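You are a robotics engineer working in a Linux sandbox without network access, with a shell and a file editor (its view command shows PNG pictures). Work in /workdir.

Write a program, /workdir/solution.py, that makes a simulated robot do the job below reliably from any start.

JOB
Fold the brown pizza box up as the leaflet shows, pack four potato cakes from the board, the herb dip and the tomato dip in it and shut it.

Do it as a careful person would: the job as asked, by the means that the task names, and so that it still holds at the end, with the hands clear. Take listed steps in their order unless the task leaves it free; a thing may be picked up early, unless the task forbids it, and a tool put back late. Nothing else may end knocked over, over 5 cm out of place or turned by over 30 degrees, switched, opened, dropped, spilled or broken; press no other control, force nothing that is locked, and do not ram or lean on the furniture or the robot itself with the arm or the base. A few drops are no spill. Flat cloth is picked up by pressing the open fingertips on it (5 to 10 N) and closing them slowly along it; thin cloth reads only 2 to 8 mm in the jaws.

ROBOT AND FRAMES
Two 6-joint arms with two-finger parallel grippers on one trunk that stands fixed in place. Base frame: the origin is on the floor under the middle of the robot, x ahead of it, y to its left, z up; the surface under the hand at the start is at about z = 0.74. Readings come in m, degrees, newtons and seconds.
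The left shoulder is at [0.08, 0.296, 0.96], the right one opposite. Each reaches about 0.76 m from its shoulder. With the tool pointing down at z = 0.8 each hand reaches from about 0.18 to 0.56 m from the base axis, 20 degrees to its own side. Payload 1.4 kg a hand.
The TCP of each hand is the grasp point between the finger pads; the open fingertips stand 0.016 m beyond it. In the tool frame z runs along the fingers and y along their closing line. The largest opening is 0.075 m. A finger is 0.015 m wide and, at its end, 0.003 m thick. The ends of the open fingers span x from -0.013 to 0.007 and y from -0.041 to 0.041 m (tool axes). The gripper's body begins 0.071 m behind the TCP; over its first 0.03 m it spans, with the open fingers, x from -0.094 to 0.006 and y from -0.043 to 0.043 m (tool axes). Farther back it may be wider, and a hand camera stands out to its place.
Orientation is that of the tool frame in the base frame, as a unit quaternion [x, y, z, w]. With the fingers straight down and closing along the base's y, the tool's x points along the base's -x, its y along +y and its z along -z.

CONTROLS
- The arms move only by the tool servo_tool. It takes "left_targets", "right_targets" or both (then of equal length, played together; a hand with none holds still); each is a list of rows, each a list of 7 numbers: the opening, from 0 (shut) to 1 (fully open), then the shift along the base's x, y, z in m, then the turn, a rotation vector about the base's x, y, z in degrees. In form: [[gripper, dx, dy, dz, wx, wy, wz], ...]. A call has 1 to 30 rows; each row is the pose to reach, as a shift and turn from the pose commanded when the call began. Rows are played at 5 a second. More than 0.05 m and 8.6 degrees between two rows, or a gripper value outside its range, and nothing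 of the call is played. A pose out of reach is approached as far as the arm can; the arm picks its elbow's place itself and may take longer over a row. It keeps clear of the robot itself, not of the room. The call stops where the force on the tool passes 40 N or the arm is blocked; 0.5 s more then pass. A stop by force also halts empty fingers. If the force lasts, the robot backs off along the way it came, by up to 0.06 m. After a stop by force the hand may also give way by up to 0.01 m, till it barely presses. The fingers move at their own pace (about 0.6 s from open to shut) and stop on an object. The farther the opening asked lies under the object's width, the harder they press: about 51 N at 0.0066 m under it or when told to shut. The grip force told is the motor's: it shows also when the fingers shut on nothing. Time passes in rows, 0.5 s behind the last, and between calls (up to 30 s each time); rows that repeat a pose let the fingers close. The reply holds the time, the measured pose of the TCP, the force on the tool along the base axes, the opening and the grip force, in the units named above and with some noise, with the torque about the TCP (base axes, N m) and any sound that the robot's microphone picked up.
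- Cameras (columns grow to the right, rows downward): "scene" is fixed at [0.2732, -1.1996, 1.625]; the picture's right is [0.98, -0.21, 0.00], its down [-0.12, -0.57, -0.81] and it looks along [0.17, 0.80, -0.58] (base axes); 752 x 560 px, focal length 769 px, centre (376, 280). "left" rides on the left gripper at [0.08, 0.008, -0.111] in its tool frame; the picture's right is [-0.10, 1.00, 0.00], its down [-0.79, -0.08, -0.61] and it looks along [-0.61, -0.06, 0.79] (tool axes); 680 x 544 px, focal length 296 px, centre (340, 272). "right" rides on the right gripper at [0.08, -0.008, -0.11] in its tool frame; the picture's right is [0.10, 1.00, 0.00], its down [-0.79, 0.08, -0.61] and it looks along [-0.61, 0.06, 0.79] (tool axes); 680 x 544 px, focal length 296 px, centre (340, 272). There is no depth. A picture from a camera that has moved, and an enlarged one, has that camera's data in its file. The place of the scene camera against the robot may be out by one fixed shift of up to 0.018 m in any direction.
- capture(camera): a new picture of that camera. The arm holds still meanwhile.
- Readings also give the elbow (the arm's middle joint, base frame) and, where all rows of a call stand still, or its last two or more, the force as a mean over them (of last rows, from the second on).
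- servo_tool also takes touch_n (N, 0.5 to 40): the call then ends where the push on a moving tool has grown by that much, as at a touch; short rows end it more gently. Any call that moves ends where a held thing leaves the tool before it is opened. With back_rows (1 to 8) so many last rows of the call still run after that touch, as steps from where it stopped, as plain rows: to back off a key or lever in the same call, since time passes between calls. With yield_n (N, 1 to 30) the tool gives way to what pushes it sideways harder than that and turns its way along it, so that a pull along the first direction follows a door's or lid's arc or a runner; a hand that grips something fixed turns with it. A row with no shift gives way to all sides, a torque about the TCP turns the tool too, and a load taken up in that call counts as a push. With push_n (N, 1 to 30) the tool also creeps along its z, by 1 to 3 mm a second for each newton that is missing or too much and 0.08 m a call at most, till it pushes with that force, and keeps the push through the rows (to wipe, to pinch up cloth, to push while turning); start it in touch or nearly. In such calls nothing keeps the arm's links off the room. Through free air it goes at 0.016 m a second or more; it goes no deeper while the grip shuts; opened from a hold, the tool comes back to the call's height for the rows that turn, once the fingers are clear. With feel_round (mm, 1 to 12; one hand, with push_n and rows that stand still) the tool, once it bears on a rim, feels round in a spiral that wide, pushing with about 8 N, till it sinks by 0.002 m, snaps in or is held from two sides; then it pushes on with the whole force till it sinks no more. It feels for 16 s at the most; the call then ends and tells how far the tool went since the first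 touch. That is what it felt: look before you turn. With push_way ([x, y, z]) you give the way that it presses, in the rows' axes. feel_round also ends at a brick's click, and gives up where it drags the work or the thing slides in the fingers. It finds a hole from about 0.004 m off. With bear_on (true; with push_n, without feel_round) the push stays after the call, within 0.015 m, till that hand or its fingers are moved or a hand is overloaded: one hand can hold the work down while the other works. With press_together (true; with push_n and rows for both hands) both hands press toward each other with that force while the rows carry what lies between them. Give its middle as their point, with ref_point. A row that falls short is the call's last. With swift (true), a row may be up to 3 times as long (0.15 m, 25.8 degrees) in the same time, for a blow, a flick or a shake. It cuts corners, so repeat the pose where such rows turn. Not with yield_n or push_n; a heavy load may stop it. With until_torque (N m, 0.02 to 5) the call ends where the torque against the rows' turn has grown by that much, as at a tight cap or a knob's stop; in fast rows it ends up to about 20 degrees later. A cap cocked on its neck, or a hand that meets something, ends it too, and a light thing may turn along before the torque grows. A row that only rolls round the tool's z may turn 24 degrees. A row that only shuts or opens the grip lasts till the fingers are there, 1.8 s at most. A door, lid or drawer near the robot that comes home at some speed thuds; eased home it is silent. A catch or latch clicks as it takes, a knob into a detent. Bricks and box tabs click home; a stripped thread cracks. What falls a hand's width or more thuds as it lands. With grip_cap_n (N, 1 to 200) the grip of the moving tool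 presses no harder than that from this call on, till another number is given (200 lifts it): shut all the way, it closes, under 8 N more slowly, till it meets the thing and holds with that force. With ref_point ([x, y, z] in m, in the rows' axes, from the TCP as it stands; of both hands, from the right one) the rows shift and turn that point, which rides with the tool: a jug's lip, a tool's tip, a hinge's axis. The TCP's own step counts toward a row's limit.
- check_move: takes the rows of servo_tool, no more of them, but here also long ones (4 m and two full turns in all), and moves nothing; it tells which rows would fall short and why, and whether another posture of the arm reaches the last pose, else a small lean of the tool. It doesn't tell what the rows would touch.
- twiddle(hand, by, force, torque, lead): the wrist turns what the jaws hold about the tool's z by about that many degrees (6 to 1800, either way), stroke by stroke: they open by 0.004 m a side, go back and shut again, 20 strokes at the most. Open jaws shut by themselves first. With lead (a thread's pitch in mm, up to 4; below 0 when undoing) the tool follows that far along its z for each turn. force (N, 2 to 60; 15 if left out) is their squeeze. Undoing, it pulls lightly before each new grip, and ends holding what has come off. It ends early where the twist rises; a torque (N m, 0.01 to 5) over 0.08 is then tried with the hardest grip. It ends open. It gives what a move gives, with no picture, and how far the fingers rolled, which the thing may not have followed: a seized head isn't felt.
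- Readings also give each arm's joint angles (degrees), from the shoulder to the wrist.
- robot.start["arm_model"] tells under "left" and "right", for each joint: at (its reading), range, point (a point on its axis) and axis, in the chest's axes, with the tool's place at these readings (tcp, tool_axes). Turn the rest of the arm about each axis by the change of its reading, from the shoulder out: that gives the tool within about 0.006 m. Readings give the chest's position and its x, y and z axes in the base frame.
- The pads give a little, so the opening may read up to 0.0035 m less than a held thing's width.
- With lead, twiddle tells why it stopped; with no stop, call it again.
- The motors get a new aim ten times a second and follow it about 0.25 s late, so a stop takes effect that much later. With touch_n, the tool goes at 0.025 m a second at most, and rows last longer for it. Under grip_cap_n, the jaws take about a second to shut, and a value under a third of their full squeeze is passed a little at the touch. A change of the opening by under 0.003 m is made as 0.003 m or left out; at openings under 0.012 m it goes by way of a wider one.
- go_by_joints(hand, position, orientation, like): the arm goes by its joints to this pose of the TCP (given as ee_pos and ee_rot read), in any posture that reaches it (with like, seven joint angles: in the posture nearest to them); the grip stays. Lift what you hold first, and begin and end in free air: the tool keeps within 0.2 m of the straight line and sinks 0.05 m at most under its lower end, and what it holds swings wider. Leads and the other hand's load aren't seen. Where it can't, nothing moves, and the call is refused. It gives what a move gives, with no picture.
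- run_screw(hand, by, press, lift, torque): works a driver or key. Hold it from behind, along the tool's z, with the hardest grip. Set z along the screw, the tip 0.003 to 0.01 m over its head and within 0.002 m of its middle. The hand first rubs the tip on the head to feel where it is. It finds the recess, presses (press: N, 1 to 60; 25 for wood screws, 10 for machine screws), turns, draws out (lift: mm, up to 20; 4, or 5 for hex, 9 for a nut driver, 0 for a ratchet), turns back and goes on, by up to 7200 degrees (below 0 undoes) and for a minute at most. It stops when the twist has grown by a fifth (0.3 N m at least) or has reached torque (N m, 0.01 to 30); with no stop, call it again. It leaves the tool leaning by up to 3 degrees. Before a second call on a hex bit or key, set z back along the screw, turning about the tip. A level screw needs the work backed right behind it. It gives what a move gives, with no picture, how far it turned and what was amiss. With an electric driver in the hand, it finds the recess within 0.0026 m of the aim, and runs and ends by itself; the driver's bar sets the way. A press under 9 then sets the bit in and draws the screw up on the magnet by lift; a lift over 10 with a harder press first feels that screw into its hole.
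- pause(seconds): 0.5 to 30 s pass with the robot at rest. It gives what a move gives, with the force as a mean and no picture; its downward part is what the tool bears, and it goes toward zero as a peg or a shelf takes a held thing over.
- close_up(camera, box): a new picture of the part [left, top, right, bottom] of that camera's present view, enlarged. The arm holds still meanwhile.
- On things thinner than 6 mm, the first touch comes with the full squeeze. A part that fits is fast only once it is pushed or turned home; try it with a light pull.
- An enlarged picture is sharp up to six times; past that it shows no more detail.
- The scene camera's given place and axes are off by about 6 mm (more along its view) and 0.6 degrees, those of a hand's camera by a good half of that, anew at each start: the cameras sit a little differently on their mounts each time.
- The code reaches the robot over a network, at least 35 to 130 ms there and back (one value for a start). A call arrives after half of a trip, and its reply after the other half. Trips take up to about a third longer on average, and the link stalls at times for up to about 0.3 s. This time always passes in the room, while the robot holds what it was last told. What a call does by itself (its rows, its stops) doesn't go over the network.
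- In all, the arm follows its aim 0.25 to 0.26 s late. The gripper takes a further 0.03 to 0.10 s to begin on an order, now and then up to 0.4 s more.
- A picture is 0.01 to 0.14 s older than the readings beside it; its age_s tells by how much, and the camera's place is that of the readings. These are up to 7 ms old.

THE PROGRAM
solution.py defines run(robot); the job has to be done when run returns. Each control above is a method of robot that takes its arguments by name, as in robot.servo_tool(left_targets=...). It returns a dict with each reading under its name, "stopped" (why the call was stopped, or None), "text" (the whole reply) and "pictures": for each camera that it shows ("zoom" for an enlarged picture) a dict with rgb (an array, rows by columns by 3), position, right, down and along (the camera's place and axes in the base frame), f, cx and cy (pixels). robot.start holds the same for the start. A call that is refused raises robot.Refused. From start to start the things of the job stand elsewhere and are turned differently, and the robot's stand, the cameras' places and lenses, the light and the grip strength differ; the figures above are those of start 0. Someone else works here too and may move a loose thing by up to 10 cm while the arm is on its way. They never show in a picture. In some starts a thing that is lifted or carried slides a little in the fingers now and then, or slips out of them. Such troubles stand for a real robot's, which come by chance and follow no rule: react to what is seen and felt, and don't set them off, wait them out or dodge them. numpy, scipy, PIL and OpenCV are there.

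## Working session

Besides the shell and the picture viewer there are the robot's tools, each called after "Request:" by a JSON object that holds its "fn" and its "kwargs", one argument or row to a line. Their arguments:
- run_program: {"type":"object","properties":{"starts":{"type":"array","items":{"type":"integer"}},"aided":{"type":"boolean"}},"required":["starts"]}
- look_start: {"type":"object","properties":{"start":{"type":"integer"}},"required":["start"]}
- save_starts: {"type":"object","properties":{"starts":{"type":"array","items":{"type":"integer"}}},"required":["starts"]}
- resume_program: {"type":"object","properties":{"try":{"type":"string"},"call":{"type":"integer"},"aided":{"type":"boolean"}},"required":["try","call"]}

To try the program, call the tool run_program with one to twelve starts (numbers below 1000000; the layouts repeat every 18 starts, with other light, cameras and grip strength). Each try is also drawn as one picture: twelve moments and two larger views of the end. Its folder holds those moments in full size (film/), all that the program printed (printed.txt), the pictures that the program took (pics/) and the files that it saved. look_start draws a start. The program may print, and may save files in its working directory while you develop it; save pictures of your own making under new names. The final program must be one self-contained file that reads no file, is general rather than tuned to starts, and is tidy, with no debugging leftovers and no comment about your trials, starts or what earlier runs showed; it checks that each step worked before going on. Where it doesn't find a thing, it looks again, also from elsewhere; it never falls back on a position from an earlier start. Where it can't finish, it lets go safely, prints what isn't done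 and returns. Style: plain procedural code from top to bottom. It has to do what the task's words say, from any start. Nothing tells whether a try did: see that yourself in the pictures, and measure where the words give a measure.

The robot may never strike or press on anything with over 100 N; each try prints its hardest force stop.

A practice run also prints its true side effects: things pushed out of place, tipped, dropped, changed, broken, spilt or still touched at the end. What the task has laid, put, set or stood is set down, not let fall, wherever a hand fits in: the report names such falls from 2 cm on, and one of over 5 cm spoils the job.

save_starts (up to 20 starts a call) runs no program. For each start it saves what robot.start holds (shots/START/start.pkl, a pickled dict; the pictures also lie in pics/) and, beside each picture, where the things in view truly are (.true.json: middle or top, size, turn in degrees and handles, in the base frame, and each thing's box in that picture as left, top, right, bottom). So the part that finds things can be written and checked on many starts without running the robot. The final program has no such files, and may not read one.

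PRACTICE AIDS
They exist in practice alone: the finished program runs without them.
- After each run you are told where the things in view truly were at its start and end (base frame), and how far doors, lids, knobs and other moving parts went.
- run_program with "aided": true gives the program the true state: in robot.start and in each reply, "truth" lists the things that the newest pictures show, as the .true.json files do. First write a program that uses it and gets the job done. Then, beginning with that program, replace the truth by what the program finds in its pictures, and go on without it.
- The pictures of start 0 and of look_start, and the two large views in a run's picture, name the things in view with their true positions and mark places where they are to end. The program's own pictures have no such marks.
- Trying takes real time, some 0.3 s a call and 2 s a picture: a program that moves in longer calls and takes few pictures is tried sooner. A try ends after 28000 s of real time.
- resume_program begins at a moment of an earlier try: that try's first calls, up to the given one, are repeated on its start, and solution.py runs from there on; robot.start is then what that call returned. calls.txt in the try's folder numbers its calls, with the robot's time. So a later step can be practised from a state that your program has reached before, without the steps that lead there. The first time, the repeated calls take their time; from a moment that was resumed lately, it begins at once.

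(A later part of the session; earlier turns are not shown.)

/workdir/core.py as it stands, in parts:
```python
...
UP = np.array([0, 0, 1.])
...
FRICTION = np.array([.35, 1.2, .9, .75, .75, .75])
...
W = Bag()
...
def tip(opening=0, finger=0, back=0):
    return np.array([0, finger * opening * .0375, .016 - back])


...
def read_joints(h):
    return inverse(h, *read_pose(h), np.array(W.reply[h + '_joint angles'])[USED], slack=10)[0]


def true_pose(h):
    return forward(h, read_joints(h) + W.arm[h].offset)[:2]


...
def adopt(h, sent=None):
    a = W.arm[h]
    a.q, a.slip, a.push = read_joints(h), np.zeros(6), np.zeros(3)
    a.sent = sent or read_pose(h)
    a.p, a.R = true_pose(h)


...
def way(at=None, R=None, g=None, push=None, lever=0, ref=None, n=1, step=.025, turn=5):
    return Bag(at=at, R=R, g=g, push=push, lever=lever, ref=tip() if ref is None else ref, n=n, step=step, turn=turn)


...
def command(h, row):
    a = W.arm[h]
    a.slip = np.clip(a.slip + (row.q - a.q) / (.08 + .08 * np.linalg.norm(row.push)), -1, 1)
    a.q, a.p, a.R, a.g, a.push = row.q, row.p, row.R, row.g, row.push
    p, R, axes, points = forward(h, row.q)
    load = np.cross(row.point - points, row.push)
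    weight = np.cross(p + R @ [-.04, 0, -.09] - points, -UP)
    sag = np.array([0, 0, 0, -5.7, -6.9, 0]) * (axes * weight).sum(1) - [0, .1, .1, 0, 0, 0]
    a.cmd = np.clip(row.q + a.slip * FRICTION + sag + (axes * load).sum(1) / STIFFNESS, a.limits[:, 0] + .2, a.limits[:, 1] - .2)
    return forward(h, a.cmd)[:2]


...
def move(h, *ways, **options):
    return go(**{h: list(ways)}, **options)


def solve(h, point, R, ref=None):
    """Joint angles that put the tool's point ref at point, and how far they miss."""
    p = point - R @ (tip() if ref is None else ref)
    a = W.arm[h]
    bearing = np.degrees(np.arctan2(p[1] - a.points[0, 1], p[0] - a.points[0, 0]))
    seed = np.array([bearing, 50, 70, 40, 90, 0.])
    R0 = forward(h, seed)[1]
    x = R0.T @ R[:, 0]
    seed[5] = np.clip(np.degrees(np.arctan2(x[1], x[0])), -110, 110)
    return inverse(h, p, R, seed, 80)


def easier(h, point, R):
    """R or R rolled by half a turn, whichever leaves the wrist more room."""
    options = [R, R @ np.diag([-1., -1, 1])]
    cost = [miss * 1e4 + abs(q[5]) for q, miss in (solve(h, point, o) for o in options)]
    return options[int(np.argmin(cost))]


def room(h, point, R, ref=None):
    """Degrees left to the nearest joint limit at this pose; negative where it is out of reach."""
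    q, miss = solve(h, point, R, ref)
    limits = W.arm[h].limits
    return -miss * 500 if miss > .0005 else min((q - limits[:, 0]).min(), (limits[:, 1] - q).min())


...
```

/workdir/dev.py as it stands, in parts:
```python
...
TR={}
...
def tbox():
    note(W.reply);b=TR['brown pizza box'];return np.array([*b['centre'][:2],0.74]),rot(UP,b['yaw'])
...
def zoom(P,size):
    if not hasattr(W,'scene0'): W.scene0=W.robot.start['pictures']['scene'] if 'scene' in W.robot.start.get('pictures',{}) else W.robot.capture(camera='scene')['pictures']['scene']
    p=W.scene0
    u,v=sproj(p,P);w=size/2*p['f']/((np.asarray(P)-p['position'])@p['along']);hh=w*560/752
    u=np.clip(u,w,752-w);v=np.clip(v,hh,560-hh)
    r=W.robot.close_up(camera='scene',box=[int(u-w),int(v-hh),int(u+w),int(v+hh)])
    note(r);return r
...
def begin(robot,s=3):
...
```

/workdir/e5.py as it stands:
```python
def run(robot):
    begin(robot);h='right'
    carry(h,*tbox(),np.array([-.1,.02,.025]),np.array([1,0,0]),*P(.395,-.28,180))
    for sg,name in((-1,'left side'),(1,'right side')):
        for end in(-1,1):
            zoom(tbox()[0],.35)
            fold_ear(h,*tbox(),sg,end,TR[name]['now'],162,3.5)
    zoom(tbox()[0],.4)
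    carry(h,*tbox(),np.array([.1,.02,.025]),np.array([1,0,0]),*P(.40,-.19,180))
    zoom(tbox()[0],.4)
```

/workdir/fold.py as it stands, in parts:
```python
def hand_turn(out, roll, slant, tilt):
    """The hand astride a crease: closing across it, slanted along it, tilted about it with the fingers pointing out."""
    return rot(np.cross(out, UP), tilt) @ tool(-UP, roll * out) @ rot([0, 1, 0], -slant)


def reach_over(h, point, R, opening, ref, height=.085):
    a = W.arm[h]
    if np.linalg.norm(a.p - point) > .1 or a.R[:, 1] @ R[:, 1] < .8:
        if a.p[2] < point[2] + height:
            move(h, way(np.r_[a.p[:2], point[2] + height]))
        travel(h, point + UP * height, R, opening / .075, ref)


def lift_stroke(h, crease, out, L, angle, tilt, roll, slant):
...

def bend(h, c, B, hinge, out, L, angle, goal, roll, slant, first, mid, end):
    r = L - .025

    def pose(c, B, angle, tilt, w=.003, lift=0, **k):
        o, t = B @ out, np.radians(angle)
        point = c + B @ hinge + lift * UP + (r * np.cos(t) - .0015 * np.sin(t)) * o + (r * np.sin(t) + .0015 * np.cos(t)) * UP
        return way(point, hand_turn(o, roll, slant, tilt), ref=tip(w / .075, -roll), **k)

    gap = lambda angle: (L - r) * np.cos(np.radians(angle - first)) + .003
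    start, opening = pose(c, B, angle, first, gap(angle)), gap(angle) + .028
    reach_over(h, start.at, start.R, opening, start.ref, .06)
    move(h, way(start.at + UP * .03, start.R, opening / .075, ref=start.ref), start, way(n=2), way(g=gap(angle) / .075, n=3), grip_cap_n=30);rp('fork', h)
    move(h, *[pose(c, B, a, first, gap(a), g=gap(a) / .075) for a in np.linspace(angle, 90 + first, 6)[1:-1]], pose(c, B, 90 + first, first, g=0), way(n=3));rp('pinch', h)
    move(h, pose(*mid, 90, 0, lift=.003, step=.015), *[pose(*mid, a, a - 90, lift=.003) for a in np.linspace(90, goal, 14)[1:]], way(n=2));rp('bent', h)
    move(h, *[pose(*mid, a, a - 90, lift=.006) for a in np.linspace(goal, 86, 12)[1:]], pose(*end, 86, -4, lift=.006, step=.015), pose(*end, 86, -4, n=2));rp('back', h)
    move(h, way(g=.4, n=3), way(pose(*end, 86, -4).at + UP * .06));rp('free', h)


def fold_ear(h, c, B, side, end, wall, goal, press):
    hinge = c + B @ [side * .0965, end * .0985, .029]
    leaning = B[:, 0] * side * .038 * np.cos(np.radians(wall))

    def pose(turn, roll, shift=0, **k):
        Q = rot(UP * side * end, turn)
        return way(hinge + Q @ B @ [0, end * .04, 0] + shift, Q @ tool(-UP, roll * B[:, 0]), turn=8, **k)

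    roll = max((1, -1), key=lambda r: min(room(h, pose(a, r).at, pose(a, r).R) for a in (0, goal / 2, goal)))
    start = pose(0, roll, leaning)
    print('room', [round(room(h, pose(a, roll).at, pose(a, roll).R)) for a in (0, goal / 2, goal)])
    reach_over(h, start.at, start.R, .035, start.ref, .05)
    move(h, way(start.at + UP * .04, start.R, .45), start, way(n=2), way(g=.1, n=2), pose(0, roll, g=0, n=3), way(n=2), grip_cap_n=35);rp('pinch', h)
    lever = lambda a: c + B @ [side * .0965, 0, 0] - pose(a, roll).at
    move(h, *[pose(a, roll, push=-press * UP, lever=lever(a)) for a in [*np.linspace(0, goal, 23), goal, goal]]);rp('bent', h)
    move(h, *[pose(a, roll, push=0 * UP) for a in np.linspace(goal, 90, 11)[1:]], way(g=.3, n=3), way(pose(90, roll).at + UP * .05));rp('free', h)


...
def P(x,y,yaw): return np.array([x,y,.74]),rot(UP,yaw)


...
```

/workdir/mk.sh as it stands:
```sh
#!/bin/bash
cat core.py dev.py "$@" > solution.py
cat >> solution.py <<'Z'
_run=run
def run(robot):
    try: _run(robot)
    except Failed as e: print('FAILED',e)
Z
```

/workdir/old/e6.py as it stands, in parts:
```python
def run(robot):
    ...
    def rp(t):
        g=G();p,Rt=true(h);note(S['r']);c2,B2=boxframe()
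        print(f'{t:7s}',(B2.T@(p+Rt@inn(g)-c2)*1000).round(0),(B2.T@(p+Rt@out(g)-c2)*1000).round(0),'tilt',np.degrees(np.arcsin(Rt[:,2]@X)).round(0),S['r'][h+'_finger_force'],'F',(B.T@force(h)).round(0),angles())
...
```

Request:
{"fn": "resume_program", "kwargs": {
  "try": "028_start3",
  "call": 80,
  "aided": true
}}

```text
start 3: the program ran to its end; ended at 247 s after 58 calls; force stops 0; side effects: none; picture: runs/032_start3/film.png
truly, at the start (base frame, m): brown pizza box middle [0.457, -0.194, 0.741], turned 170.0 degrees; potato cake middle [0.482, 0.121, 0.758], turned -156.0 degrees; brown pizza box inside top [0.457, -0.195, 0.743], turned 170.0 degrees; potato cake middle [0.421, 0.182, 0.758], turned 134.0 degrees; potato cake middle [0.485, 0.241, 0.758], turned -86.0 degrees; potato cake middle [0.546, 0.181, 0.758], turned -16.0 degrees; herb dip middle [0.55, 0.305, 0.761], turned -46.0 degrees; tomato dip middle [0.609, 0.243, 0.761], turned -46.0 degrees; brown pizza box right front ear middle [0.359, -0.047, 0.741], turned to -0.0 degrees (shut 90.0, open 0.0); brown pizza box right side middle [0.337, -0.173, 0.741], turned to 0.0 degrees (shut 90.0, open 0.0); brown pizza box front wall middle [0.479, -0.068, 0.741], turned to -0.0 degrees (shut 90.0, open 0.0); brown pizza box wall top middle [0.484, -0.04, 0.741], turned to -0.0 degrees (shut 90.0, open 0.0); board middle [0.516, 0.213, 0.744], turned -46.0 degrees; brown pizza box inner wall middle [0.489, -0.012, 0.741], turned to 0.0 degrees (shut 90.0, open 0.0); brown pizza box right back ear middle [0.315, -0.298, 0.741], turned to 0.0 degrees (shut 90.0, open 0.0); brown pizza box back wall middle [0.436, -0.319, 0.741], turned to -0.0 degrees (shut 90.0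, open 0.0)
truly, at the end (base frame, m): brown pizza box middle [0.396, -0.189, 0.742], turned 180.0 degrees; potato cake middle [0.482, 0.121, 0.758], turned -156.0 degrees; brown pizza box inside top [0.396, -0.19, 0.743], turned 180.0 degrees; potato cake middle [0.421, 0.182, 0.758], turned 134.0 degrees; potato cake middle [0.485, 0.241, 0.758], turned -86.0 degrees; potato cake middle [0.546, 0.181, 0.758], turned -16.0 degrees; herb dip middle [0.55, 0.305, 0.761], turned -46.0 degrees; tomato dip middle [0.609, 0.243, 0.761], turned -46.0 degrees; brown pizza box right side middle [0.293, -0.188, 0.766], turned to 76.5 degrees (shut 90.0, open 0.0); brown pizza box right back ear middle [0.32, -0.29, 0.773], turned to 83.5 degrees (shut 90.0, open 0.0); brown pizza box right front ear middle [0.322, -0.087, 0.773], turned to 84.5 degrees (shut 90.0, open 0.0); brown pizza box back wall middle [0.395, -0.316, 0.742], turned to -0.1 degrees (shut 90.0, open 0.0); brown pizza box left back ear middle [0.47, -0.295, 0.772], turned to 74.4 degrees (shut 90.0, open 0.0); brown pizza box front wall middle [0.396, -0.061, 0.742], turned to 0.5 degrees (shut 90.0, open 0.0); brown pizza box left side middle [0.497, -0.189, 0.767], turned to 78.3 degrees (shut 90.0, open 0.0); brown pizza box left front ear middle [0.47, -0.084, 0.772], turned to 76.4 degrees (shut 90.0, open 0.0)
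truly, parts that move: brown pizza box right front ear turns from 90 (shut) to 0 (open) degrees: -0 at the start, -1.1 to 161.7 on the way, 84.5 at the end; brown pizza box right side turns from 90 (shut) to 0 (open) degrees: 0 at the start, 0 to 90.4 on the way, 76.5 at the end; brown pizza box front wall turns from 90 (shut) to 0 (open) degrees: -0 at the start, -0 to 1.1 on the way, 0.5 at the end; brown pizza box wall top turns from 90 (shut) to 0 (open) degrees: -0 at the start, -0 to -0 on the way, -0 at the end; brown pizza box inner wall turns from 90 (shut) to 0 (open) degrees: 0 at the start, 0 to 0 on the way, -0 at the end; brown pizza box right back ear turns from 90 (shut) to 0 (open) degrees: 0 at the start, -1.1 to 160 on the way, 83.5 at the end; brown pizza box back wall turns from 90 (shut) to 0 (open) degrees: -0 at the start, -1.2 to 0.3 on the way, -0.1 at the end; brown pizza box left side turns from 90 (shut) to 0 (open) degrees: 78.6 at the start, 78.3 to 91 on the way, 78.3 at the end
sync left [ 3.  -0.5 -6.8] [-0.115 -0.229 -0.001] 
sync right [ -1.6  -1.5 -13.6] [-0.327  0.81  -0.155] 
157 carry r -131,22,77 -94,22,76 z -2,0,-100 w37 g0 F 0,0,-2 @389,-279,741 180 t0 lbe=-2 lfe=-2 ls=79 rs=75
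room [13, 37, 38]
169 pinch r -99,-139,29 -101,-139,29 z -1,0,-100 w2 g32 F -6,-1,-1 @390,-280,742 180 t0 lbe=-2 ls=91 rs=75
175 bent r -80,-68,28 -79,-70,28 z 0,-1,-100 w2 g32 F -5,0,4 @416,-304,742 197 t0 lbe=-2 lfe=144 ls=90 rs=75
179 free r -64,-96,80 -71,-118,80 z -2,0,-100 w22 g0 F 0,-1,-1 @415,-303,742 197 t0 lbe=-2 lfe=77 ls=79 rs=75
room [3, 29, 29]
188 pinch r -102,140,27 -100,140,27 z 1,1,-100 w2 g32 F -9,3,-1 @411,-304,742 197 t0 ls=90 rs=75
194 bent r -75,70,27 -77,69,26 z 2,1,-100 w2 g32 F -5,2,5 @433,-269,741 178 t0 lbe=140 lfe=77 ls=90 rs=75
199 free r -78,121,78 -71,100,78 z -1,1,-100 w22 g0 F 1,0,-2 @432,-269,742 178 t0 lbe=75 lfe=77 ls=79 rs=75
room [51, 46, 34]
205 pinch r 92,-139,30 94,-139,30 z -1,1,-100 w2 g35 F 5,3,1 @432,-270,744 178 t1 lfe=77 ls=79 rs=88
211 bent r 82,-60,29 80,-61,29 z -1,0,-100 w2 g36 F -3,-2,1 @430,-270,741 178 t0 lfe=76 ls=79 rfe=162 rs=90
215 free r 54,-88,80 55,-110,80 z -2,0,-100 w22 g0 F 0,0,-2 @432,-270,742 176 t0 lfe=76 ls=79 rfe=85 rs=76
room [49, 50, 49]
225 pinch r 96,138,28 94,138,28 z 1,1,-100 w2 g33 F 4,-1,0 @428,-270,743 177 t1 lbe=74 rfe=84 rs=89
230 bent r 77,56,27 80,55,27 z 0,0,-100 w2 g33 F -4,-1,-1 @424,-273,743 178 t1 lbe=74 ls=78 rbe=160 rfe=84 rs=90
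235 free r 53,108,79 51,86,79 z -2,1,-100 w22 g0 F 0,0,-2 @427,-271,742 179 t0 lbe=74 ls=78 rbe=84 rfe=84 rs=76
247 carry r 70,19,77 108,18,76 z -3,-1,-100 w37 g0 F 0,1,-3 @396,-189,742 180 t0 lbe=74 lfe=76 ls=78 rbe=84 rfe=84 rs=76
```

```bash
cd /workdir; tail -3 runs/032_start3/calls.txt; python3 - <<'E'
s=open('core.py').read()
s=s.replace("a.q, a.slip, a.push = read_joints(h), np.zeros(6), np.zeros(3)","a.q, a.slip, a.trim, a.push = read_joints(h), np.zeros(6), np.zeros(6), np.zeros(3)")
s=s.replace("row.q + a.slip * FRICTION + sag +","row.q + a.trim + a.slip * FRICTION + sag +")
s=s.replace('''def solve(''','''def trim(h, gain=1):
    """Lean the command against whatever keeps the arm off its planned pose; a gain of 0 takes that back."""
    a = W.arm[h]
    a.trim = a.trim + gain * (a.q - read_joints(h)) if gain else np.zeros(6)


def solve(''')
open('core.py','w').write(s)
open('front.py','w').write('''

def hold_down(h, c, B, spot, press):
    R = easier(h, c + B @ spot, hand_turn(-B[:, 1], 1, 0, 22))
    reach_over(h, c + B @ spot, R, .002, tip(), .09)
    move(h, way(c + B @ spot + UP * .015, R, 0), way(n=1), way(c + B @ spot + UP * .003, n=2), way(push=-press * UP, n=4))


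def roll_front(h, c, B, x=.01, slant=22):
    out, hinge = -B[:, 1], c + B @ [x, -.1015, .0015]
    roll = max((1, -1), key=lambda r: hand_turn(out, r, 0, 0)[:, 0] @ B[:, 0])

    def pose(o, z, tilt, w, inward=0, down=0, **k):
        return way(hinge + out * o + UP * z, hand_turn(out, roll, slant, -tilt), w / .075, -inward * out - down * UP, ref=tip(w / .075, -roll), step=.012, **k)

    def seg(name, *ways, **k):
        move(h, *ways, way(n=1), **k);rp(name, h)
        e = B.T @ (true_pose(h)[0] - W.arm[h].p) * 1000;print('   err', e.round(0))

    start = pose(.125, .006, 50, 0)
    reach_over(h, start.at, start.R, 0, start.ref, .06)
    seg('start', start, way(n=1))
    seg('under', pose(.095, .006, 50, 0, 1, 0), pose(.075, .025, 50, 0, 2, -1))
    seg('half', pose(.05, .042, 50, 0, 3, -2), pose(.025, .05, 45, 0, 4, -1))
    seg('up', pose(.003, .06, 40, 0, 4, 0), pose(-.008, .075, 35, .03, 4, 1))
    seg('over', pose(-.018, .075, 35, .05, 3, 2), pose(-.03, .065, 35, .05, 2, 3), pose(-.037, .052, 33, .047, 1, 4))
    trim(h, .8)
    seg('down', pose(-.037, .038, 18, .041, 0, 5), pose(-.033, .026, 3, .036, 0, 6), grip_cap_n=40)
    trim(h, .8)
    seg('in', pose(-.024, .018, 0, .026, 0, 6), pose(-.009, .014, 0, .011, 0, 5))
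    seg('shut', way(g=0, n=5))
    trim(h, 0)
    seg('open', way(g=.4, push=0 * UP, n=4), way(hinge + UP * .09))
''')
open('e6.py','w').write('''def run(robot):
    begin(robot);h='right'
    for k in range(3):
        c,B=tbox();zoom(c+B@[0,-.11,0],.3)
        a=TR['inner wall']['now']+TR['wall top']['now']
        if a>13: break
        lift_stroke(h,c+B@[0,-.1594,0],-B[:,1],.0502,a,30,max((1,-1),key=lambda r:room(h,c+B@[0,-.1594,0],hand_turn(-B[:,1],r,0,0))),0)
    move(h,way(W.arm[h].p+UP*.07))
    hold_down(h,*tbox(),np.array([0,0,0]),15);rp('hold',h)
    roll_front('left',*tbox())
    zoom(tbox()[0],.4)
''')
E
./mk.sh fold.py front.py e6.py
```

```text
136 244.9 s check_move
137 246.9 s servo_tool
138 246.9 s close_up
```

Request:
{"fn": "resume_program", "kwargs": {
  "try": "032_start3",
  "call": 57,
  "aided": true
}}

```text
start 3: the program crashed; ended at 98 s after 5 calls; force stops 0; side effects: none; picture: runs/033_start3/film.png
truly, at the start (base frame, m): brown pizza box middle [0.457, -0.194, 0.741], turned 170.0 degrees; potato cake middle [0.482, 0.121, 0.758], turned -156.0 degrees; brown pizza box inside top [0.457, -0.195, 0.743], turned 170.0 degrees; potato cake middle [0.421, 0.182, 0.758], turned 134.0 degrees; potato cake middle [0.485, 0.241, 0.758], turned -86.0 degrees; potato cake middle [0.546, 0.181, 0.758], turned -16.0 degrees; herb dip middle [0.55, 0.305, 0.761], turned -46.0 degrees; tomato dip middle [0.609, 0.243, 0.761], turned -46.0 degrees; brown pizza box right front ear middle [0.359, -0.047, 0.741], turned to -0.0 degrees (shut 90.0, open 0.0); brown pizza box right side middle [0.337, -0.173, 0.741], turned to 0.0 degrees (shut 90.0, open 0.0); brown pizza box front wall middle [0.479, -0.068,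 0.741], turned to -0.0 degrees (shut 90.0, open 0.0); brown pizza box wall top middle [0.484, -0.04, 0.741], turned to -0.0 degrees (shut 90.0, open 0.0); board middle [0.516, 0.213, 0.744], turned -46.0 degrees; brown pizza box inner wall middle [0.489, -0.012, 0.741], turned to 0.0 degrees (shut 90.0, open 0.0); brown pizza box right back ear middle [0.315, -0.298, 0.741], turned to 0.0 degrees (shut 90.0, open 0.0); brown pizza box back wall middle [0.436, -0.319, 0.741], turned to -0.0 degrees (shut 90.0, open 0.0)
truly, at the end (base frame, m): brown pizza box middle [0.389, -0.229, 0.741], turned 179.0 degrees; potato cake middle [0.482, 0.121, 0.758], turned -156.0 degrees; brown pizza box inside top [0.389, -0.231, 0.743], turned 179.0 degrees; potato cake middle [0.421, 0.182, 0.758], turned 134.0 degrees; potato cake middle [0.485, 0.241, 0.758], turned -86.0 degrees; potato cake middle [0.546, 0.181, 0.758], turned -16.0 degrees; herb dip middle [0.55, 0.305, 0.761], turned -46.0 degrees; tomato dip middle [0.609, 0.243, 0.761], turned -46.0 degrees; brown pizza box left side middle [0.511, -0.232, 0.743], turned to 3.8 degrees (shut 90.0, open 0.0); brown pizza box left back ear middle [0.508, -0.359, 0.743], turned to 0.4 degrees (shut 90.0, open 0.0); brown pizza box back wall middle [0.386, -0.356, 0.742], turned to 0.0 degrees (shut 90.0, open 0.0); brown pizza box left front ear middle [0.513, -0.104, 0.743], turned to 0.4 degrees (shut 90.0, open 0.0); brown pizza box front wall middle [0.391, -0.102, 0.742], turned to 0.2 degrees (shut 90.0, open 0.0); brown pizza box right side middle [0.286, -0.227, 0.766], turned to 75.7 degrees (shut 90.0, open 0.0); brown pizza box right back ear middle [0.283, -0.354, 0.766], turned to -1.2 degrees (shut 90.0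, open 0.0); brown pizza box left lid wing middle [0.495, -0.484, 0.742], turned to 0.4 degrees (shut 90.0, open 0.0)
truly, parts that move: brown pizza box right front ear turns from 90 (shut) to 0 (open) degrees: -0 at the start, -9.7 to 0.3 on the way, -1.2 at the end; brown pizza box right side turns from 90 (shut) to 0 (open) degrees: 0 at the start, 0 to 141.5 on the way, 75.7 at the end; brown pizza box front wall turns from 90 (shut) to 0 (open) degrees: -0 at the start, -0 to 0.9 on the way, 0.2 at the end; brown pizza box wall top turns from 90 (shut) to 0 (open) degrees: -0 at the start, -0.1 to -0 on the way, -0 at the end; brown pizza box inner wall turns from 90 (shut) to 0 (open) degrees: 0 at the start, 0 to 0 on the way, -0 at the end; brown pizza box right back ear turns from 90 (shut) to 0 (open) degrees: 0 at the start, -9.8 to 0.3 on the way, -1.2 at the end; brown pizza box back wall turns from 90 (shut) to 0 (open) degrees: -0 at the start, -0.6 to 0.1 on the way, 0 at the end; brown pizza box left back ear turns from 90 (shut) to 0 (open) degrees: 0 at the start, 0 to 0.4 on the way, 0.4 at the end
sync left [ 2.6 -0.4 -7.1] [-0.    -0.229 -0.001] 
sync right [ 0.  -0.7 -5.1] [-0.073 -0.073 -0.034] 
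Traceback (most recent call last):
  File "solution.py", line 434, in run
    try: _run(robot)
         ~~~~^^^^^^^
  File "solution.py", line 425, in run
    a=TR['inner wall']['now']+TR['wall top']['now']
      ~~^^^^^^^^^^^^^^
KeyError: 'inner wall'
```

Request:
{"fn": "resume_program", "kwargs": {
  "try": "032_start3",
  "call": 137,
  "aided": true
}}

```text
start 3: the program crashed; ended at 249 s after 5 calls; force stops 0; side effects: none; picture: runs/034_start3/film.png
truly, at the start (base frame, m): brown pizza box middle [0.457, -0.194, 0.741], turned 170.0 degrees; potato cake middle [0.482, 0.121, 0.758], turned -156.0 degrees; brown pizza box inside top [0.457, -0.195, 0.743], turned 170.0 degrees; potato cake middle [0.421, 0.182, 0.758], turned 134.0 degrees; potato cake middle [0.485, 0.241, 0.758], turned -86.0 degrees; potato cake middle [0.546, 0.181, 0.758], turned -16.0 degrees; herb dip middle [0.55, 0.305, 0.761], turned -46.0 degrees; tomato dip middle [0.609, 0.243, 0.761], turned -46.0 degrees; brown pizza box right front ear middle [0.359, -0.047, 0.741], turned to -0.0 degrees (shut 90.0, open 0.0); brown pizza box right side middle [0.337, -0.173, 0.741], turned to 0.0 degrees (shut 90.0, open 0.0); brown pizza box front wall middle [0.479, -0.068, 0.741], turned to -0.0 degrees (shut 90.0, open 0.0); brown pizza box wall top middle [0.484, -0.04, 0.741], turned to -0.0 degrees (shut 90.0, open 0.0); board middle [0.516, 0.213, 0.744], turned -46.0 degrees; brown pizza box inner wall middle [0.489, -0.012, 0.741], turned to 0.0 degrees (shut 90.0, open 0.0); brown pizza box right back ear middle [0.315, -0.298, 0.741], turned to 0.0 degrees (shut 90.0, open 0.0); brown pizza box back wall middle [0.436, -0.319, 0.741], turned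 to -0.0 degrees (shut 90.0, open 0.0)
truly, at the end (base frame, m): brown pizza box middle [0.396, -0.189, 0.742], turned 180.0 degrees; potato cake middle [0.482, 0.121, 0.758], turned -156.0 degrees; brown pizza box inside top [0.396, -0.19, 0.743], turned 180.0 degrees; potato cake middle [0.421, 0.182, 0.758], turned 134.0 degrees; potato cake middle [0.485, 0.241, 0.758], turned -86.0 degrees; potato cake middle [0.546, 0.181, 0.758], turned -16.0 degrees; herb dip middle [0.55, 0.305, 0.761], turned -46.0 degrees; tomato dip middle [0.609, 0.243, 0.761], turned -46.0 degrees; brown pizza box right side middle [0.293, -0.188, 0.766], turned to 76.5 degrees (shut 90.0, open 0.0); brown pizza box right back ear middle [0.32, -0.29, 0.773], turned to 83.5 degrees (shut 90.0, open 0.0); brown pizza box right front ear middle [0.322, -0.087, 0.773], turned to 84.5 degrees (shut 90.0, open 0.0); brown pizza box back wall middle [0.395, -0.316, 0.742], turned to -0.1 degrees (shut 90.0, open 0.0); brown pizza box left back ear middle [0.47, -0.295, 0.772], turned to 74.4 degrees (shut 90.0, open 0.0); brown pizza box front wall middle [0.396, -0.061, 0.742], turned to 0.5 degrees (shut 90.0, open 0.0); brown pizza box left side middle [0.497, -0.189, 0.767], turned to 78.3 degrees (shut 90.0, open 0.0); brown pizza box left front ear middle [0.47, -0.084, 0.772], turned to 76.4 degrees (shut 90.0, open 0.0)
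truly, parts that move: brown pizza box right front ear turns from 90 (shut) to 0 (open) degrees: -0 at the start, -1.1 to 161.7 on the way, 84.5 at the end; brown pizza box right side turns from 90 (shut) to 0 (open) degrees: 0 at the start, 0 to 90.4 on the way, 76.5 at the end; brown pizza box front wall turns from 90 (shut) to 0 (open) degrees: -0 at the start, -0 to 1.1 on the way, 0.5 at the end; brown pizza box wall top turns from 90 (shut) to 0 (open) degrees: -0 at the start, -0 to -0 on the way, -0 at the end; brown pizza box inner wall turns from 90 (shut) to 0 (open) degrees: 0 at the start, 0 to 0 on the way, -0 at the end; brown pizza box right back ear turns from 90 (shut) to 0 (open) degrees: 0 at the start, -1.1 to 160 on the way, 83.5 at the end; brown pizza box back wall turns from 90 (shut) to 0 (open) degrees: -0 at the start, -1.2 to 0.3 on the way, -0.1 at the end; brown pizza box left side turns from 90 (shut) to 0 (open) degrees: 78.6 at the start, 78.3 to 91 on the way, 78.3 at the end
sync left [ 2.8 -0.6 -4.8] [-0.115 -0.802 -0.004] 
sync right [-0.3 -0.4 -7.3] [-0.081  0.081 -0.001] 
Traceback (most recent call last):
  File "solution.py", line 434, in run
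    try: _run(robot)
         ~~~~^^^^^^^
  File "solution.py", line 425, in run
    a=TR['inner wall']['now']+TR['wall top']['now']
      ~~^^^^^^^^^^^^^^
KeyError: 'inner wall'
```

```bash
cd /workdir; cat >> dev.py <<'E'
def now(n): return TR.get(n,{}).get('now',0)
E
sed -i "s/TR\['inner wall'\]\['now'\]+TR\['wall top'\]\['now'\]/now('inner wall')+now('wall top');print([t['name'][10:] for t in W.reply['truth']])/; s/zoom(c+B@\[0,-.11,0\],.3)/zoom(c+B@[0,-.14,.02],.26)/" e6.py; ./mk.sh fold.py front.py e6.py
```

```text
(no output)
```

Request:
{"fn": "resume_program", "kwargs": {
  "try": "032_start3",
  "call": 137,
  "aided": true
}}

```text
start 3: the program ran to its end; ended at 330 s after 66 calls; force stops 0; side effects: cake box is still touched; cake box inner is still touched; picture: runs/035_start3/film.png
truly, at the start (base frame, m): brown pizza box middle [0.457, -0.194, 0.741], turned 170.0 degrees; potato cake middle [0.482, 0.121, 0.758], turned -156.0 degrees; brown pizza box inside top [0.457, -0.195, 0.743], turned 170.0 degrees; potato cake middle [0.421, 0.182, 0.758], turned 134.0 degrees; potato cake middle [0.485, 0.241, 0.758], turned -86.0 degrees; potato cake middle [0.546, 0.181, 0.758], turned -16.0 degrees; herb dip middle [0.55, 0.305, 0.761], turned -46.0 degrees; tomato dip middle [0.609, 0.243, 0.761], turned -46.0 degrees; brown pizza box right front ear middle [0.359, -0.047, 0.741], turned to -0.0 degrees (shut 90.0, open 0.0); brown pizza box right side middle [0.337, -0.173, 0.741], turned to 0.0 degrees (shut 90.0, open 0.0); brown pizza box front wall middle [0.479, -0.068, 0.741], turned to -0.0 degrees (shut 90.0, open 0.0); brown pizza box wall top middle [0.484, -0.04, 0.741], turned to -0.0 degrees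 (shut 90.0, open 0.0); board middle [0.516, 0.213, 0.744], turned -46.0 degrees; brown pizza box inner wall middle [0.489, -0.012, 0.741], turned to 0.0 degrees (shut 90.0, open 0.0); brown pizza box right back ear middle [0.315, -0.298, 0.741], turned to 0.0 degrees (shut 90.0, open 0.0); brown pizza box back wall middle [0.436, -0.319, 0.741], turned to -0.0 degrees (shut 90.0, open 0.0)
truly, at the end (base frame, m): brown pizza box middle [0.398, -0.198, 0.741], turned 179.0 degrees; potato cake middle [0.482, 0.121, 0.758], turned -156.0 degrees; brown pizza box inside top [0.398, -0.2, 0.743], turned 179.0 degrees; potato cake middle [0.421, 0.182, 0.758], turned 134.0 degrees; potato cake middle [0.485, 0.241, 0.758], turned -86.0 degrees; potato cake middle [0.546, 0.181, 0.758], turned -16.0 degrees; herb dip middle [0.55, 0.305, 0.761], turned -46.0 degrees; tomato dip middle [0.609, 0.243, 0.761], turned -46.0 degrees; brown pizza box inner wall middle [0.399, -0.081, 0.818], turned to 25.0 degrees (shut 90.0, open 0.0); brown pizza box wall top middle [0.399, -0.074, 0.791], turned to 18.0 degrees (shut 90.0, open 0.0); brown pizza box front wall middle [0.399, -0.085, 0.765], turned to 64.2 degrees (shut 90.0, open 0.0); brown pizza box right front ear middle [0.325, -0.096, 0.773], turned to 84.6 degrees (shut 90.0, open 0.0); brown pizza box right side middle [0.295, -0.197, 0.766], turned to 76.4 degrees (shut 90.0, open 0.0); brown pizza box left side middle [0.5, -0.199, 0.767], turned to 77.7 degrees (shut 90.0, open 0.0); brown pizza box right back ear middle [0.322, -0.299, 0.773], turned to 82.8 degrees (shut 90.0, open 0.0); brown pizza box left front ear middle [0.473, -0.097, 0.773], turned to 82.3 degrees (shut 90.0, open 0.0)
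truly, parts that move: brown pizza box right front ear turns from 90 (shut) to 0 (open) degrees: -0 at the start, -0 to 121.3 on the way, 84.6 at the end; brown pizza box right side turns from 90 (shut) to 0 (open) degrees: 0 at the start, 0 to 77.7 on the way, 76.4 at the end; brown pizza box front wall turns from 90 (shut) to 0 (open) degrees: -0 at the start, -1.1 to 95.9 on the way, 64.2 at the end; brown pizza box wall top turns from 90 (shut) to 0 (open) degrees: -0 at the start, -3 to 35.3 on the way, 18 at the end; brown pizza box inner wall turns from 90 (shut) to 0 (open) degrees: 0 at the start, 0 to 46.7 on the way, 25 at the end; brown pizza box right back ear turns from 90 (shut) to 0 (open) degrees: 0 at the start, 0 to 83.5 on the way, 82.8 at the end; brown pizza box back wall turns from 90 (shut) to 0 (open) degrees: -0 at the start, -0.1 to 0.1 on the way, 0.1 at the end; brown pizza box left back ear turns from 90 (shut) to 0 (open) degrees: 74.4 at the start, 73.9 to 74.4 on the way, 73.9 at the end
ft side', '']
279 close r 0,-163,0 -1,-207,-2 z -1,5,-100 w44 g11 F 0,-2,20 @396,-190,742 179 t0 iw=4 lfe=77 ls=78 rfe=84 rs=76 wt=-3
284 close r -2,-159,0 -2,-207,-2 z -1,5,-100 w48 g8 F 0,-3,19 @397,-191,742 179 t0 iw=6 lfe=76 ls=78 rfe=84 rs=76
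288 rot r -2,-160,2 -2,-200,25 z -2,-48,-88 w46 g10 F -2,-4,14 @397,-192,741 179 t0 iw=30 lfe=86 ls=79 rfe=84 rs=76 wt=7
291 free r -4,-170,20 -4,-245,19 z -1,1,-100 w75 g0 F 5,5,0 @397,-196,741 179 t0 iw=9 lfe=77 ls=78 rfe=84 rs=76
['a box', 'e', 'a box inside', 'e', 'e', 'e', '', '', 'a box inner wall', 'a box wall top', 'a box front wall', 'a box left front ear', 'a box right front ear', 'a box left side', 'a box right side', '']
294 close r -1,-157,1 -1,-207,-2 z -1,5,-100 w50 g13 F -4,-6,17 @397,-193,742 179 t0 iw=9 lfe=76 ls=78 rfe=84 rs=76
298 rot r -2,-160,3 -2,-200,25 z -1,-48,-88 w46 g10 F -3,-4,11 @397,-194,742 179 t0 iw=32 lfe=85 ls=79 rfe=84 rs=76 wt=9
301 free r -2,-170,21 -2,-245,20 z -1,1,-100 w74 g0 F 6,5,0 @398,-198,742 179 t0 iw=11 lfe=77 ls=79 rfe=84 rs=76
308 hold r 2,4,0 2,4,0 z 1,-37,-93 w0 g0 F -1,-1,18 @398,-197,741 179 t0 lbe=74 lfe=77 ls=79 rbe=83 rfe=84 rs=76
315 start l 11,-226,10 11,-226,10 z -37,72,-59 w0 g40 F 3,-1,4 @398,-197,741 179 t0 iw=11 lbe=74 ls=79 rbe=83 rs=76
   err [1. 1. 2.]
317 under l 6,-177,32 6,-177,32 z -38,72,-57 w0 g41 F 1,-4,-3 @398,-198,741 179 t0 fw=13 iw=26 ls=79 rbe=83 rfe=84 rs=76 wt=10
   err [-4.  0.  5.]
319 half l 4,-109,75 4,-109,75 z -39,72,-58 w0 g41 F 1,-3,-3 @398,-198,741 179 t0 fw=83 iw=17 lfe=88 ls=75 rbe=83 rfe=88 rs=76 wt=5
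   err [-5. 17. 23.]
320 up l 4,-84,85 4,-108,67 z -39,57,-72 w30 g0 F -1,-4,-3 @398,-198,741 179 t0 fw=94 iw=22 lfe=106 ls=75 rbe=83 rfe=107 rs=75 wt=8
   err [-6. 10.  8.]
322 over l 5,-64,66 6,-103,40 z -38,53,-76 w47 g0 F 5,-9,9 @398,-198,741 179 t0 fw=96 iw=35 lfe=114 ls=75 rbe=83 rfe=116 rs=74 wt=34
   err [-5.  1. 12.]
324 down l 5,-64,62 3,-100,60 z -41,7,-91 w36 g0 F 5,-9,18 @398,-198,741 179 t0 fw=96 iw=45 lfe=116 ls=76 rbe=83 rfe=119 rs=76 wt=32
   err [-5.  5. 34.]
326 in l 2,-68,60 2,-80,59 z -44,9,-89 w12 g5 F 5,-2,24 @398,-198,741 179 t0 fw=96 iw=47 lfe=117 ls=77 rbe=83 rfe=120 rs=76 wt=32
   err [-7. 24. 43.]
328 shut l 0,-74,58 0,-74,58 z -44,9,-89 w0 g41 F 5,-4,24 @398,-198,741 179 t0 fw=95 iw=46 lfe=120 ls=78 rbe=83 rfe=121 rs=78 wt=35
   err [-9. 24. 42.]
330 open l 9,-90,87 9,-120,88 z -38,-1,-93 w30 g0 F 0,0,-4 @398,-198,741 179 t0 fw=64 iw=25 lfe=82 ls=78 rbe=83 rfe=85 rs=76 wt=18
   err [-1. -2. -4.]
```

```bash
cd /workdir; python3 - <<'E'
s=open('fold.py').read()
a=s.index('def bend'); b=s.index('def fold_ear')
s=s[:a]+'''def bend(h, c, B, hinge, out, L, angle, goal, roll, slant, first, mid, end):
    r = L - .019

    def pose(c, B, angle, tilt, w=.003, finger=-1, lift=0, **k):
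        o, t = B @ out, np.radians(angle)
        point = c + B @ hinge + lift * UP + (r * np.cos(t) + finger * .0015 * np.sin(t)) * o + (r * np.sin(t) - finger * .0015 * np.cos(t)) * UP
        return way(point, hand_turn(o, roll, slant, tilt), ref=tip(w / .075, finger * roll), **k)

    gap = lambda angle: (L - r) * np.cos(np.radians(angle - first)) + .003
    start, opening = pose(c, B, angle, first, gap(angle)), gap(angle) + .028
    reach_over(h, start.at, start.R, opening, start.ref, .06)
    move(h, way(start.at + UP * .03, start.R, opening / .075, ref=start.ref), start, way(n=2), way(g=gap(angle) / .075, n=3), grip_cap_n=48);rp('fork', h)
    move(h, *[pose(c, B, a, first, gap(a), g=gap(a) / .075, push=-2 * UP) for a in np.linspace(angle, 90 + first, 6)[1:-1]], pose(c, B, 90 + first, first, g=0), way(n=3));rp('pinch', h)
    move(h, pose(*mid, 90, 0, step=.015), *[pose(*mid, a, a - 90) for a in np.linspace(90, 140, 11)[1:]], way(n=1));rp('bent', h)
    o = mid[1] @ out
    move(h, pose(*mid, 137, 50, finger=1, push=-11 * UP - 2.5 * o, n=4));rp('load', h)
    move(h, pose(*mid, 138, 42, .012, 1, g=.012 / .075, n=3), pose(*mid, 145, 12, .03, 1, g=.03 / .075, push=-12 * UP - 2 * o), way(n=1));rp('hand', h)
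    for a in (150, 155, 160, goal, goal):
        trim(h, .7)
        move(h, pose(*mid, a, 12, .03, 1, n=2), way(n=1));rp(f'to{a}', h)
    trim(h, 0)
    move(h, pose(*mid, 140, 12, .03, 1, push=-3 * UP, n=4), pose(*mid, 90, 0, .03, 1, push=0 * UP, n=6), pose(*mid, 80, 0, .03, 1, lift=.06));rp('free', h)


'''+s[b:]
open('fold.py','w').write(s)
open('e5.py','w').write('''def run(robot):
    begin(robot);h='right'
    zoom(tbox()[0],.35)
    bend(h,*tbox(),np.array([-.0965,.04,.0015]),np.array([-1,0,0]),.0511,now('left side'),165,-1,0,0,P(.39,-.23,180),None)
    zoom(tbox()[0],.35)
    bend(h,*tbox(),np.array([.0965,-.03,.0015]),np.array([1,0,0]),.0511,now('right side'),165,1,15,0,P(.395,-.22,165),None)
    zoom(tbox()[0],.4)
''')
E
./mk.sh fold.py e5.py; ls runs/035_start3/pics | tail -3
```

```text
202_zoom.png
238_zoom.json
238_zoom.png
```

Request:
{"fn": "resume_program", "kwargs": {
  "try": "028_start3",
  "call": 80,
  "aided": true
}}

```text
start 3: the program ran to its end; ended at 198 s after 55 calls; force stops 0; side effects: none; picture: runs/036_start3/film.png
truly, at the start (base frame, m): brown pizza box middle [0.457, -0.194, 0.741], turned 170.0 degrees; potato cake middle [0.482, 0.121, 0.758], turned -156.0 degrees; brown pizza box inside top [0.457, -0.195, 0.743], turned 170.0 degrees; potato cake middle [0.421, 0.182, 0.758], turned 134.0 degrees; potato cake middle [0.485, 0.241, 0.758], turned -86.0 degrees; potato cake middle [0.546, 0.181, 0.758], turned -16.0 degrees; herb dip middle [0.55, 0.305, 0.761], turned -46.0 degrees; tomato dip middle [0.609, 0.243, 0.761], turned -46.0 degrees; brown pizza box right front ear middle [0.359, -0.047, 0.741], turned to -0.0 degrees (shut 90.0, open 0.0); brown pizza box right side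 middle [0.337, -0.173, 0.741], turned to 0.0 degrees (shut 90.0, open 0.0); brown pizza box front wall middle [0.479, -0.068, 0.741], turned to -0.0 degrees (shut 90.0, open 0.0); brown pizza box wall top middle [0.484, -0.04, 0.741], turned to -0.0 degrees (shut 90.0, open 0.0); board middle [0.516, 0.213, 0.744], turned -46.0 degrees; brown pizza box inner wall middle [0.489, -0.012, 0.741], turned to 0.0 degrees (shut 90.0, open 0.0); brown pizza box right back ear middle [0.315, -0.298, 0.741], turned to 0.0 degrees (shut 90.0, open 0.0); brown pizza box back wall middle [0.436, -0.319, 0.741], turned to -0.0 degrees (shut 90.0, open 0.0)
truly, at the end (base frame, m): brown pizza box middle [0.424, -0.227, 0.742], turned 162.0 degrees; potato cake middle [0.482, 0.121, 0.758], turned -156.0 degrees; brown pizza box inside top [0.424, -0.228, 0.743], turned 162.0 degrees; potato cake middle [0.421, 0.182, 0.758], turned 134.0 degrees; potato cake middle [0.485, 0.241, 0.758], turned -86.0 degrees; potato cake middle [0.546, 0.181, 0.758], turned -16.0 degrees; herb dip middle [0.55, 0.305, 0.761], turned -46.0 degrees; tomato dip middle [0.609, 0.243, 0.761], turned -46.0 degrees; brown pizza box right side middle [0.326, -0.195, 0.766], turned to 75.5 degrees (shut 90.0, open 0.0); brown pizza box right front ear middle [0.365, -0.074, 0.766], turned to -0.9 degrees (shut 90.0, open 0.0); brown pizza box right back ear middle [0.287, -0.316, 0.766], turned to -0.9 degrees (shut 90.0, open 0.0); brown pizza box front wall middle [0.463, -0.105, 0.742], turned to 0.0 degrees (shut 90.0, open 0.0); brown pizza box wall top middle [0.472, -0.078, 0.742], turned to 0.0 degrees (shut 90.0, open 0.0); brown pizza box back wall middle [0.386, -0.348, 0.742], turned to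 -0.0 degrees (shut 90.0, open 0.0); brown pizza box inner wall middle [0.481, -0.051, 0.742], turned to -0.0 degrees (shut 90.0, open 0.0); brown pizza box left side middle [0.522, -0.258, 0.766], turned to 76.1 degrees (shut 90.0, open 0.0)
truly, parts that move: brown pizza box right front ear turns from 90 (shut) to 0 (open) degrees: -0 at the start, -5 to -0 on the way, -0.9 at the end; brown pizza box right side turns from 90 (shut) to 0 (open) degrees: 0 at the start, 0 to 138.4 on the way, 75.5 at the end; brown pizza box front wall turns from 90 (shut) to 0 (open) degrees: -0 at the start, -0 to 0.2 on the way, 0 at the end; brown pizza box wall top turns from 90 (shut) to 0 (open) degrees: -0 at the start, -0 to -0 on the way, 0 at the end; brown pizza box inner wall turns from 90 (shut) to 0 (open) degrees: 0 at the start, 0 to 0 on the way, -0 at the end; brown pizza box right back ear turns from 90 (shut) to 0 (open) degrees: 0 at the start, -5.1 to 0 on the way, -0.9 at the end; brown pizza box back wall turns from 90 (shut) to 0 (open) degrees: -0 at the start, -0 to 0.1 on the way, -0 at the end; brown pizza box left side turns from 90 (shut) to 0 (open) degrees: 78.6 at the start, 76.1 to 139.2 on the way, 76.1 at the end
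sync left [ 2.5 -0.4 -7.2] [-0.    -0.115 -0.001] 
sync right [ -1.2  -1.4 -13.8] [-0.246  0.729 -0.157] 
151 fork r -112,41,31 -105,41,31 z 0,0,-100 w6 g0 F 2,0,2 @396,-204,742 181 t0 lbe=-2 lfe=-2 ls=79 rs=75
153 pinch r -102,38,30 -99,38,30 z 0,0,-100 w3 g10 F -7,0,0 @398,-206,741 181 t0 lbe=-2 lfe=-2 ls=90 rs=75
157 bent r -80,39,21 -78,39,19 z -76,1,-65 w3 g11 F 2,0,7 @379,-233,741 180 t0 lbe=-3 lfe=-3 ls=137 rs=75
158 load r -75,39,16 -73,39,14 z -74,1,-67 w3 g10 F -2,1,10 @379,-233,741 180 t0 lbe=-6 lfe=-6 ls=139 rs=75
161 hand r -84,39,12 -54,38,6 z -19,0,-98 w32 g2 F 0,1,8 @375,-232,741 180 t0 ls=135 rs=75
162 to150 r -84,39,12 -53,39,6 z -20,0,-98 w32 g2 F -5,0,8 @375,-232,741 180 t0 lbe=-2 ls=135 rs=75
164 to155 r -84,39,12 -53,38,6 z -20,0,-98 w32 g2 F -5,-1,8 @371,-232,741 180 t0 lbe=-2 ls=135 rs=75
165 to160 r -84,37,12 -53,37,6 z -20,0,-98 w32 g2 F -5,0,10 @371,-232,741 180 t0 lbe=-2 ls=135 rs=75
166 to165 r -84,38,12 -54,38,5 z -21,-1,-98 w32 g2 F -5,0,10 @371,-232,741 180 t0 lbe=-2 lfe=-2 ls=136 rs=75
167 to165 r -84,38,12 -54,38,5 z -21,-1,-98 w32 g2 F -3,0,9 @371,-232,741 180 t0 lbe=-2 lfe=-2 ls=136 rs=75
170 free r -145,38,94 -114,38,93 z -2,0,-100 w31 g0 F 1,0,-2 @355,-231,741 180 t0 lbe=-2 lfe=-2 ls=76 rs=75
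EXTRA ['stopped in row 7 (right hand): the held thing left the tool; the commanded pose is now the measured one']
177 fork r 96,-25,36 104,-25,36 z 0,-27,-96 w8 g0 F 1,-1,-3 @350,-229,742 178 t0 ls=76 rs=79
179 pinch r 91,-23,33 93,-23,33 z 2,-25,-97 w2 g35 F 4,-2,2 @347,-225,747 180 t5 ls=76 rs=96
184 bent r 67,-25,25 69,-25,27 z 73,-25,-63 w2 g36 F 6,1,4 @395,-215,741 165 t0 ls=76 rbe=-3 rfe=-3 rs=138
186 load r 64,-25,22 66,-25,24 z 72,-25,-64 w2 g35 F 3,1,11 @395,-215,741 165 t0 ls=76 rbe=-5 rfe=-5 rs=138
188 hand r 64,-25,4 93,-24,10 z 20,-23,-95 w30 g1 F -2,-2,3 @414,-226,741 164 t0 ls=76 rs=101
190 to150 r 66,-24,4 95,-23,9 z 18,-23,-96 w30 g0 F 0,1,1 @422,-229,741 163 t0 ls=76 rs=95
191 to155 r 75,-25,7 105,-23,12 z 18,-24,-95 w30 g0 F 4,1,0 @438,-232,741 160 t0 ls=76 rs=86
192 to160 r 80,-24,6 109,-22,12 z 20,-24,-95 w30 g0 F 4,2,2 @438,-232,741 160 t0 ls=76 rs=82
193 to165 r 83,-24,4 112,-21,10 z 22,-24,-95 w30 g0 F 3,2,1 @439,-233,741 160 t0 ls=76 rs=80
194 to165 r 84,-24,4 113,-21,10 z 22,-24,-95 w30 g0 F 4,1,2 @439,-233,741 160 t0 ls=76 rs=80
198 free r 97,-31,96 127,-30,96 z -1,-28,-96 w30 g0 F -1,1,-2 @424,-227,742 162 t0 ls=76 rs=76
```

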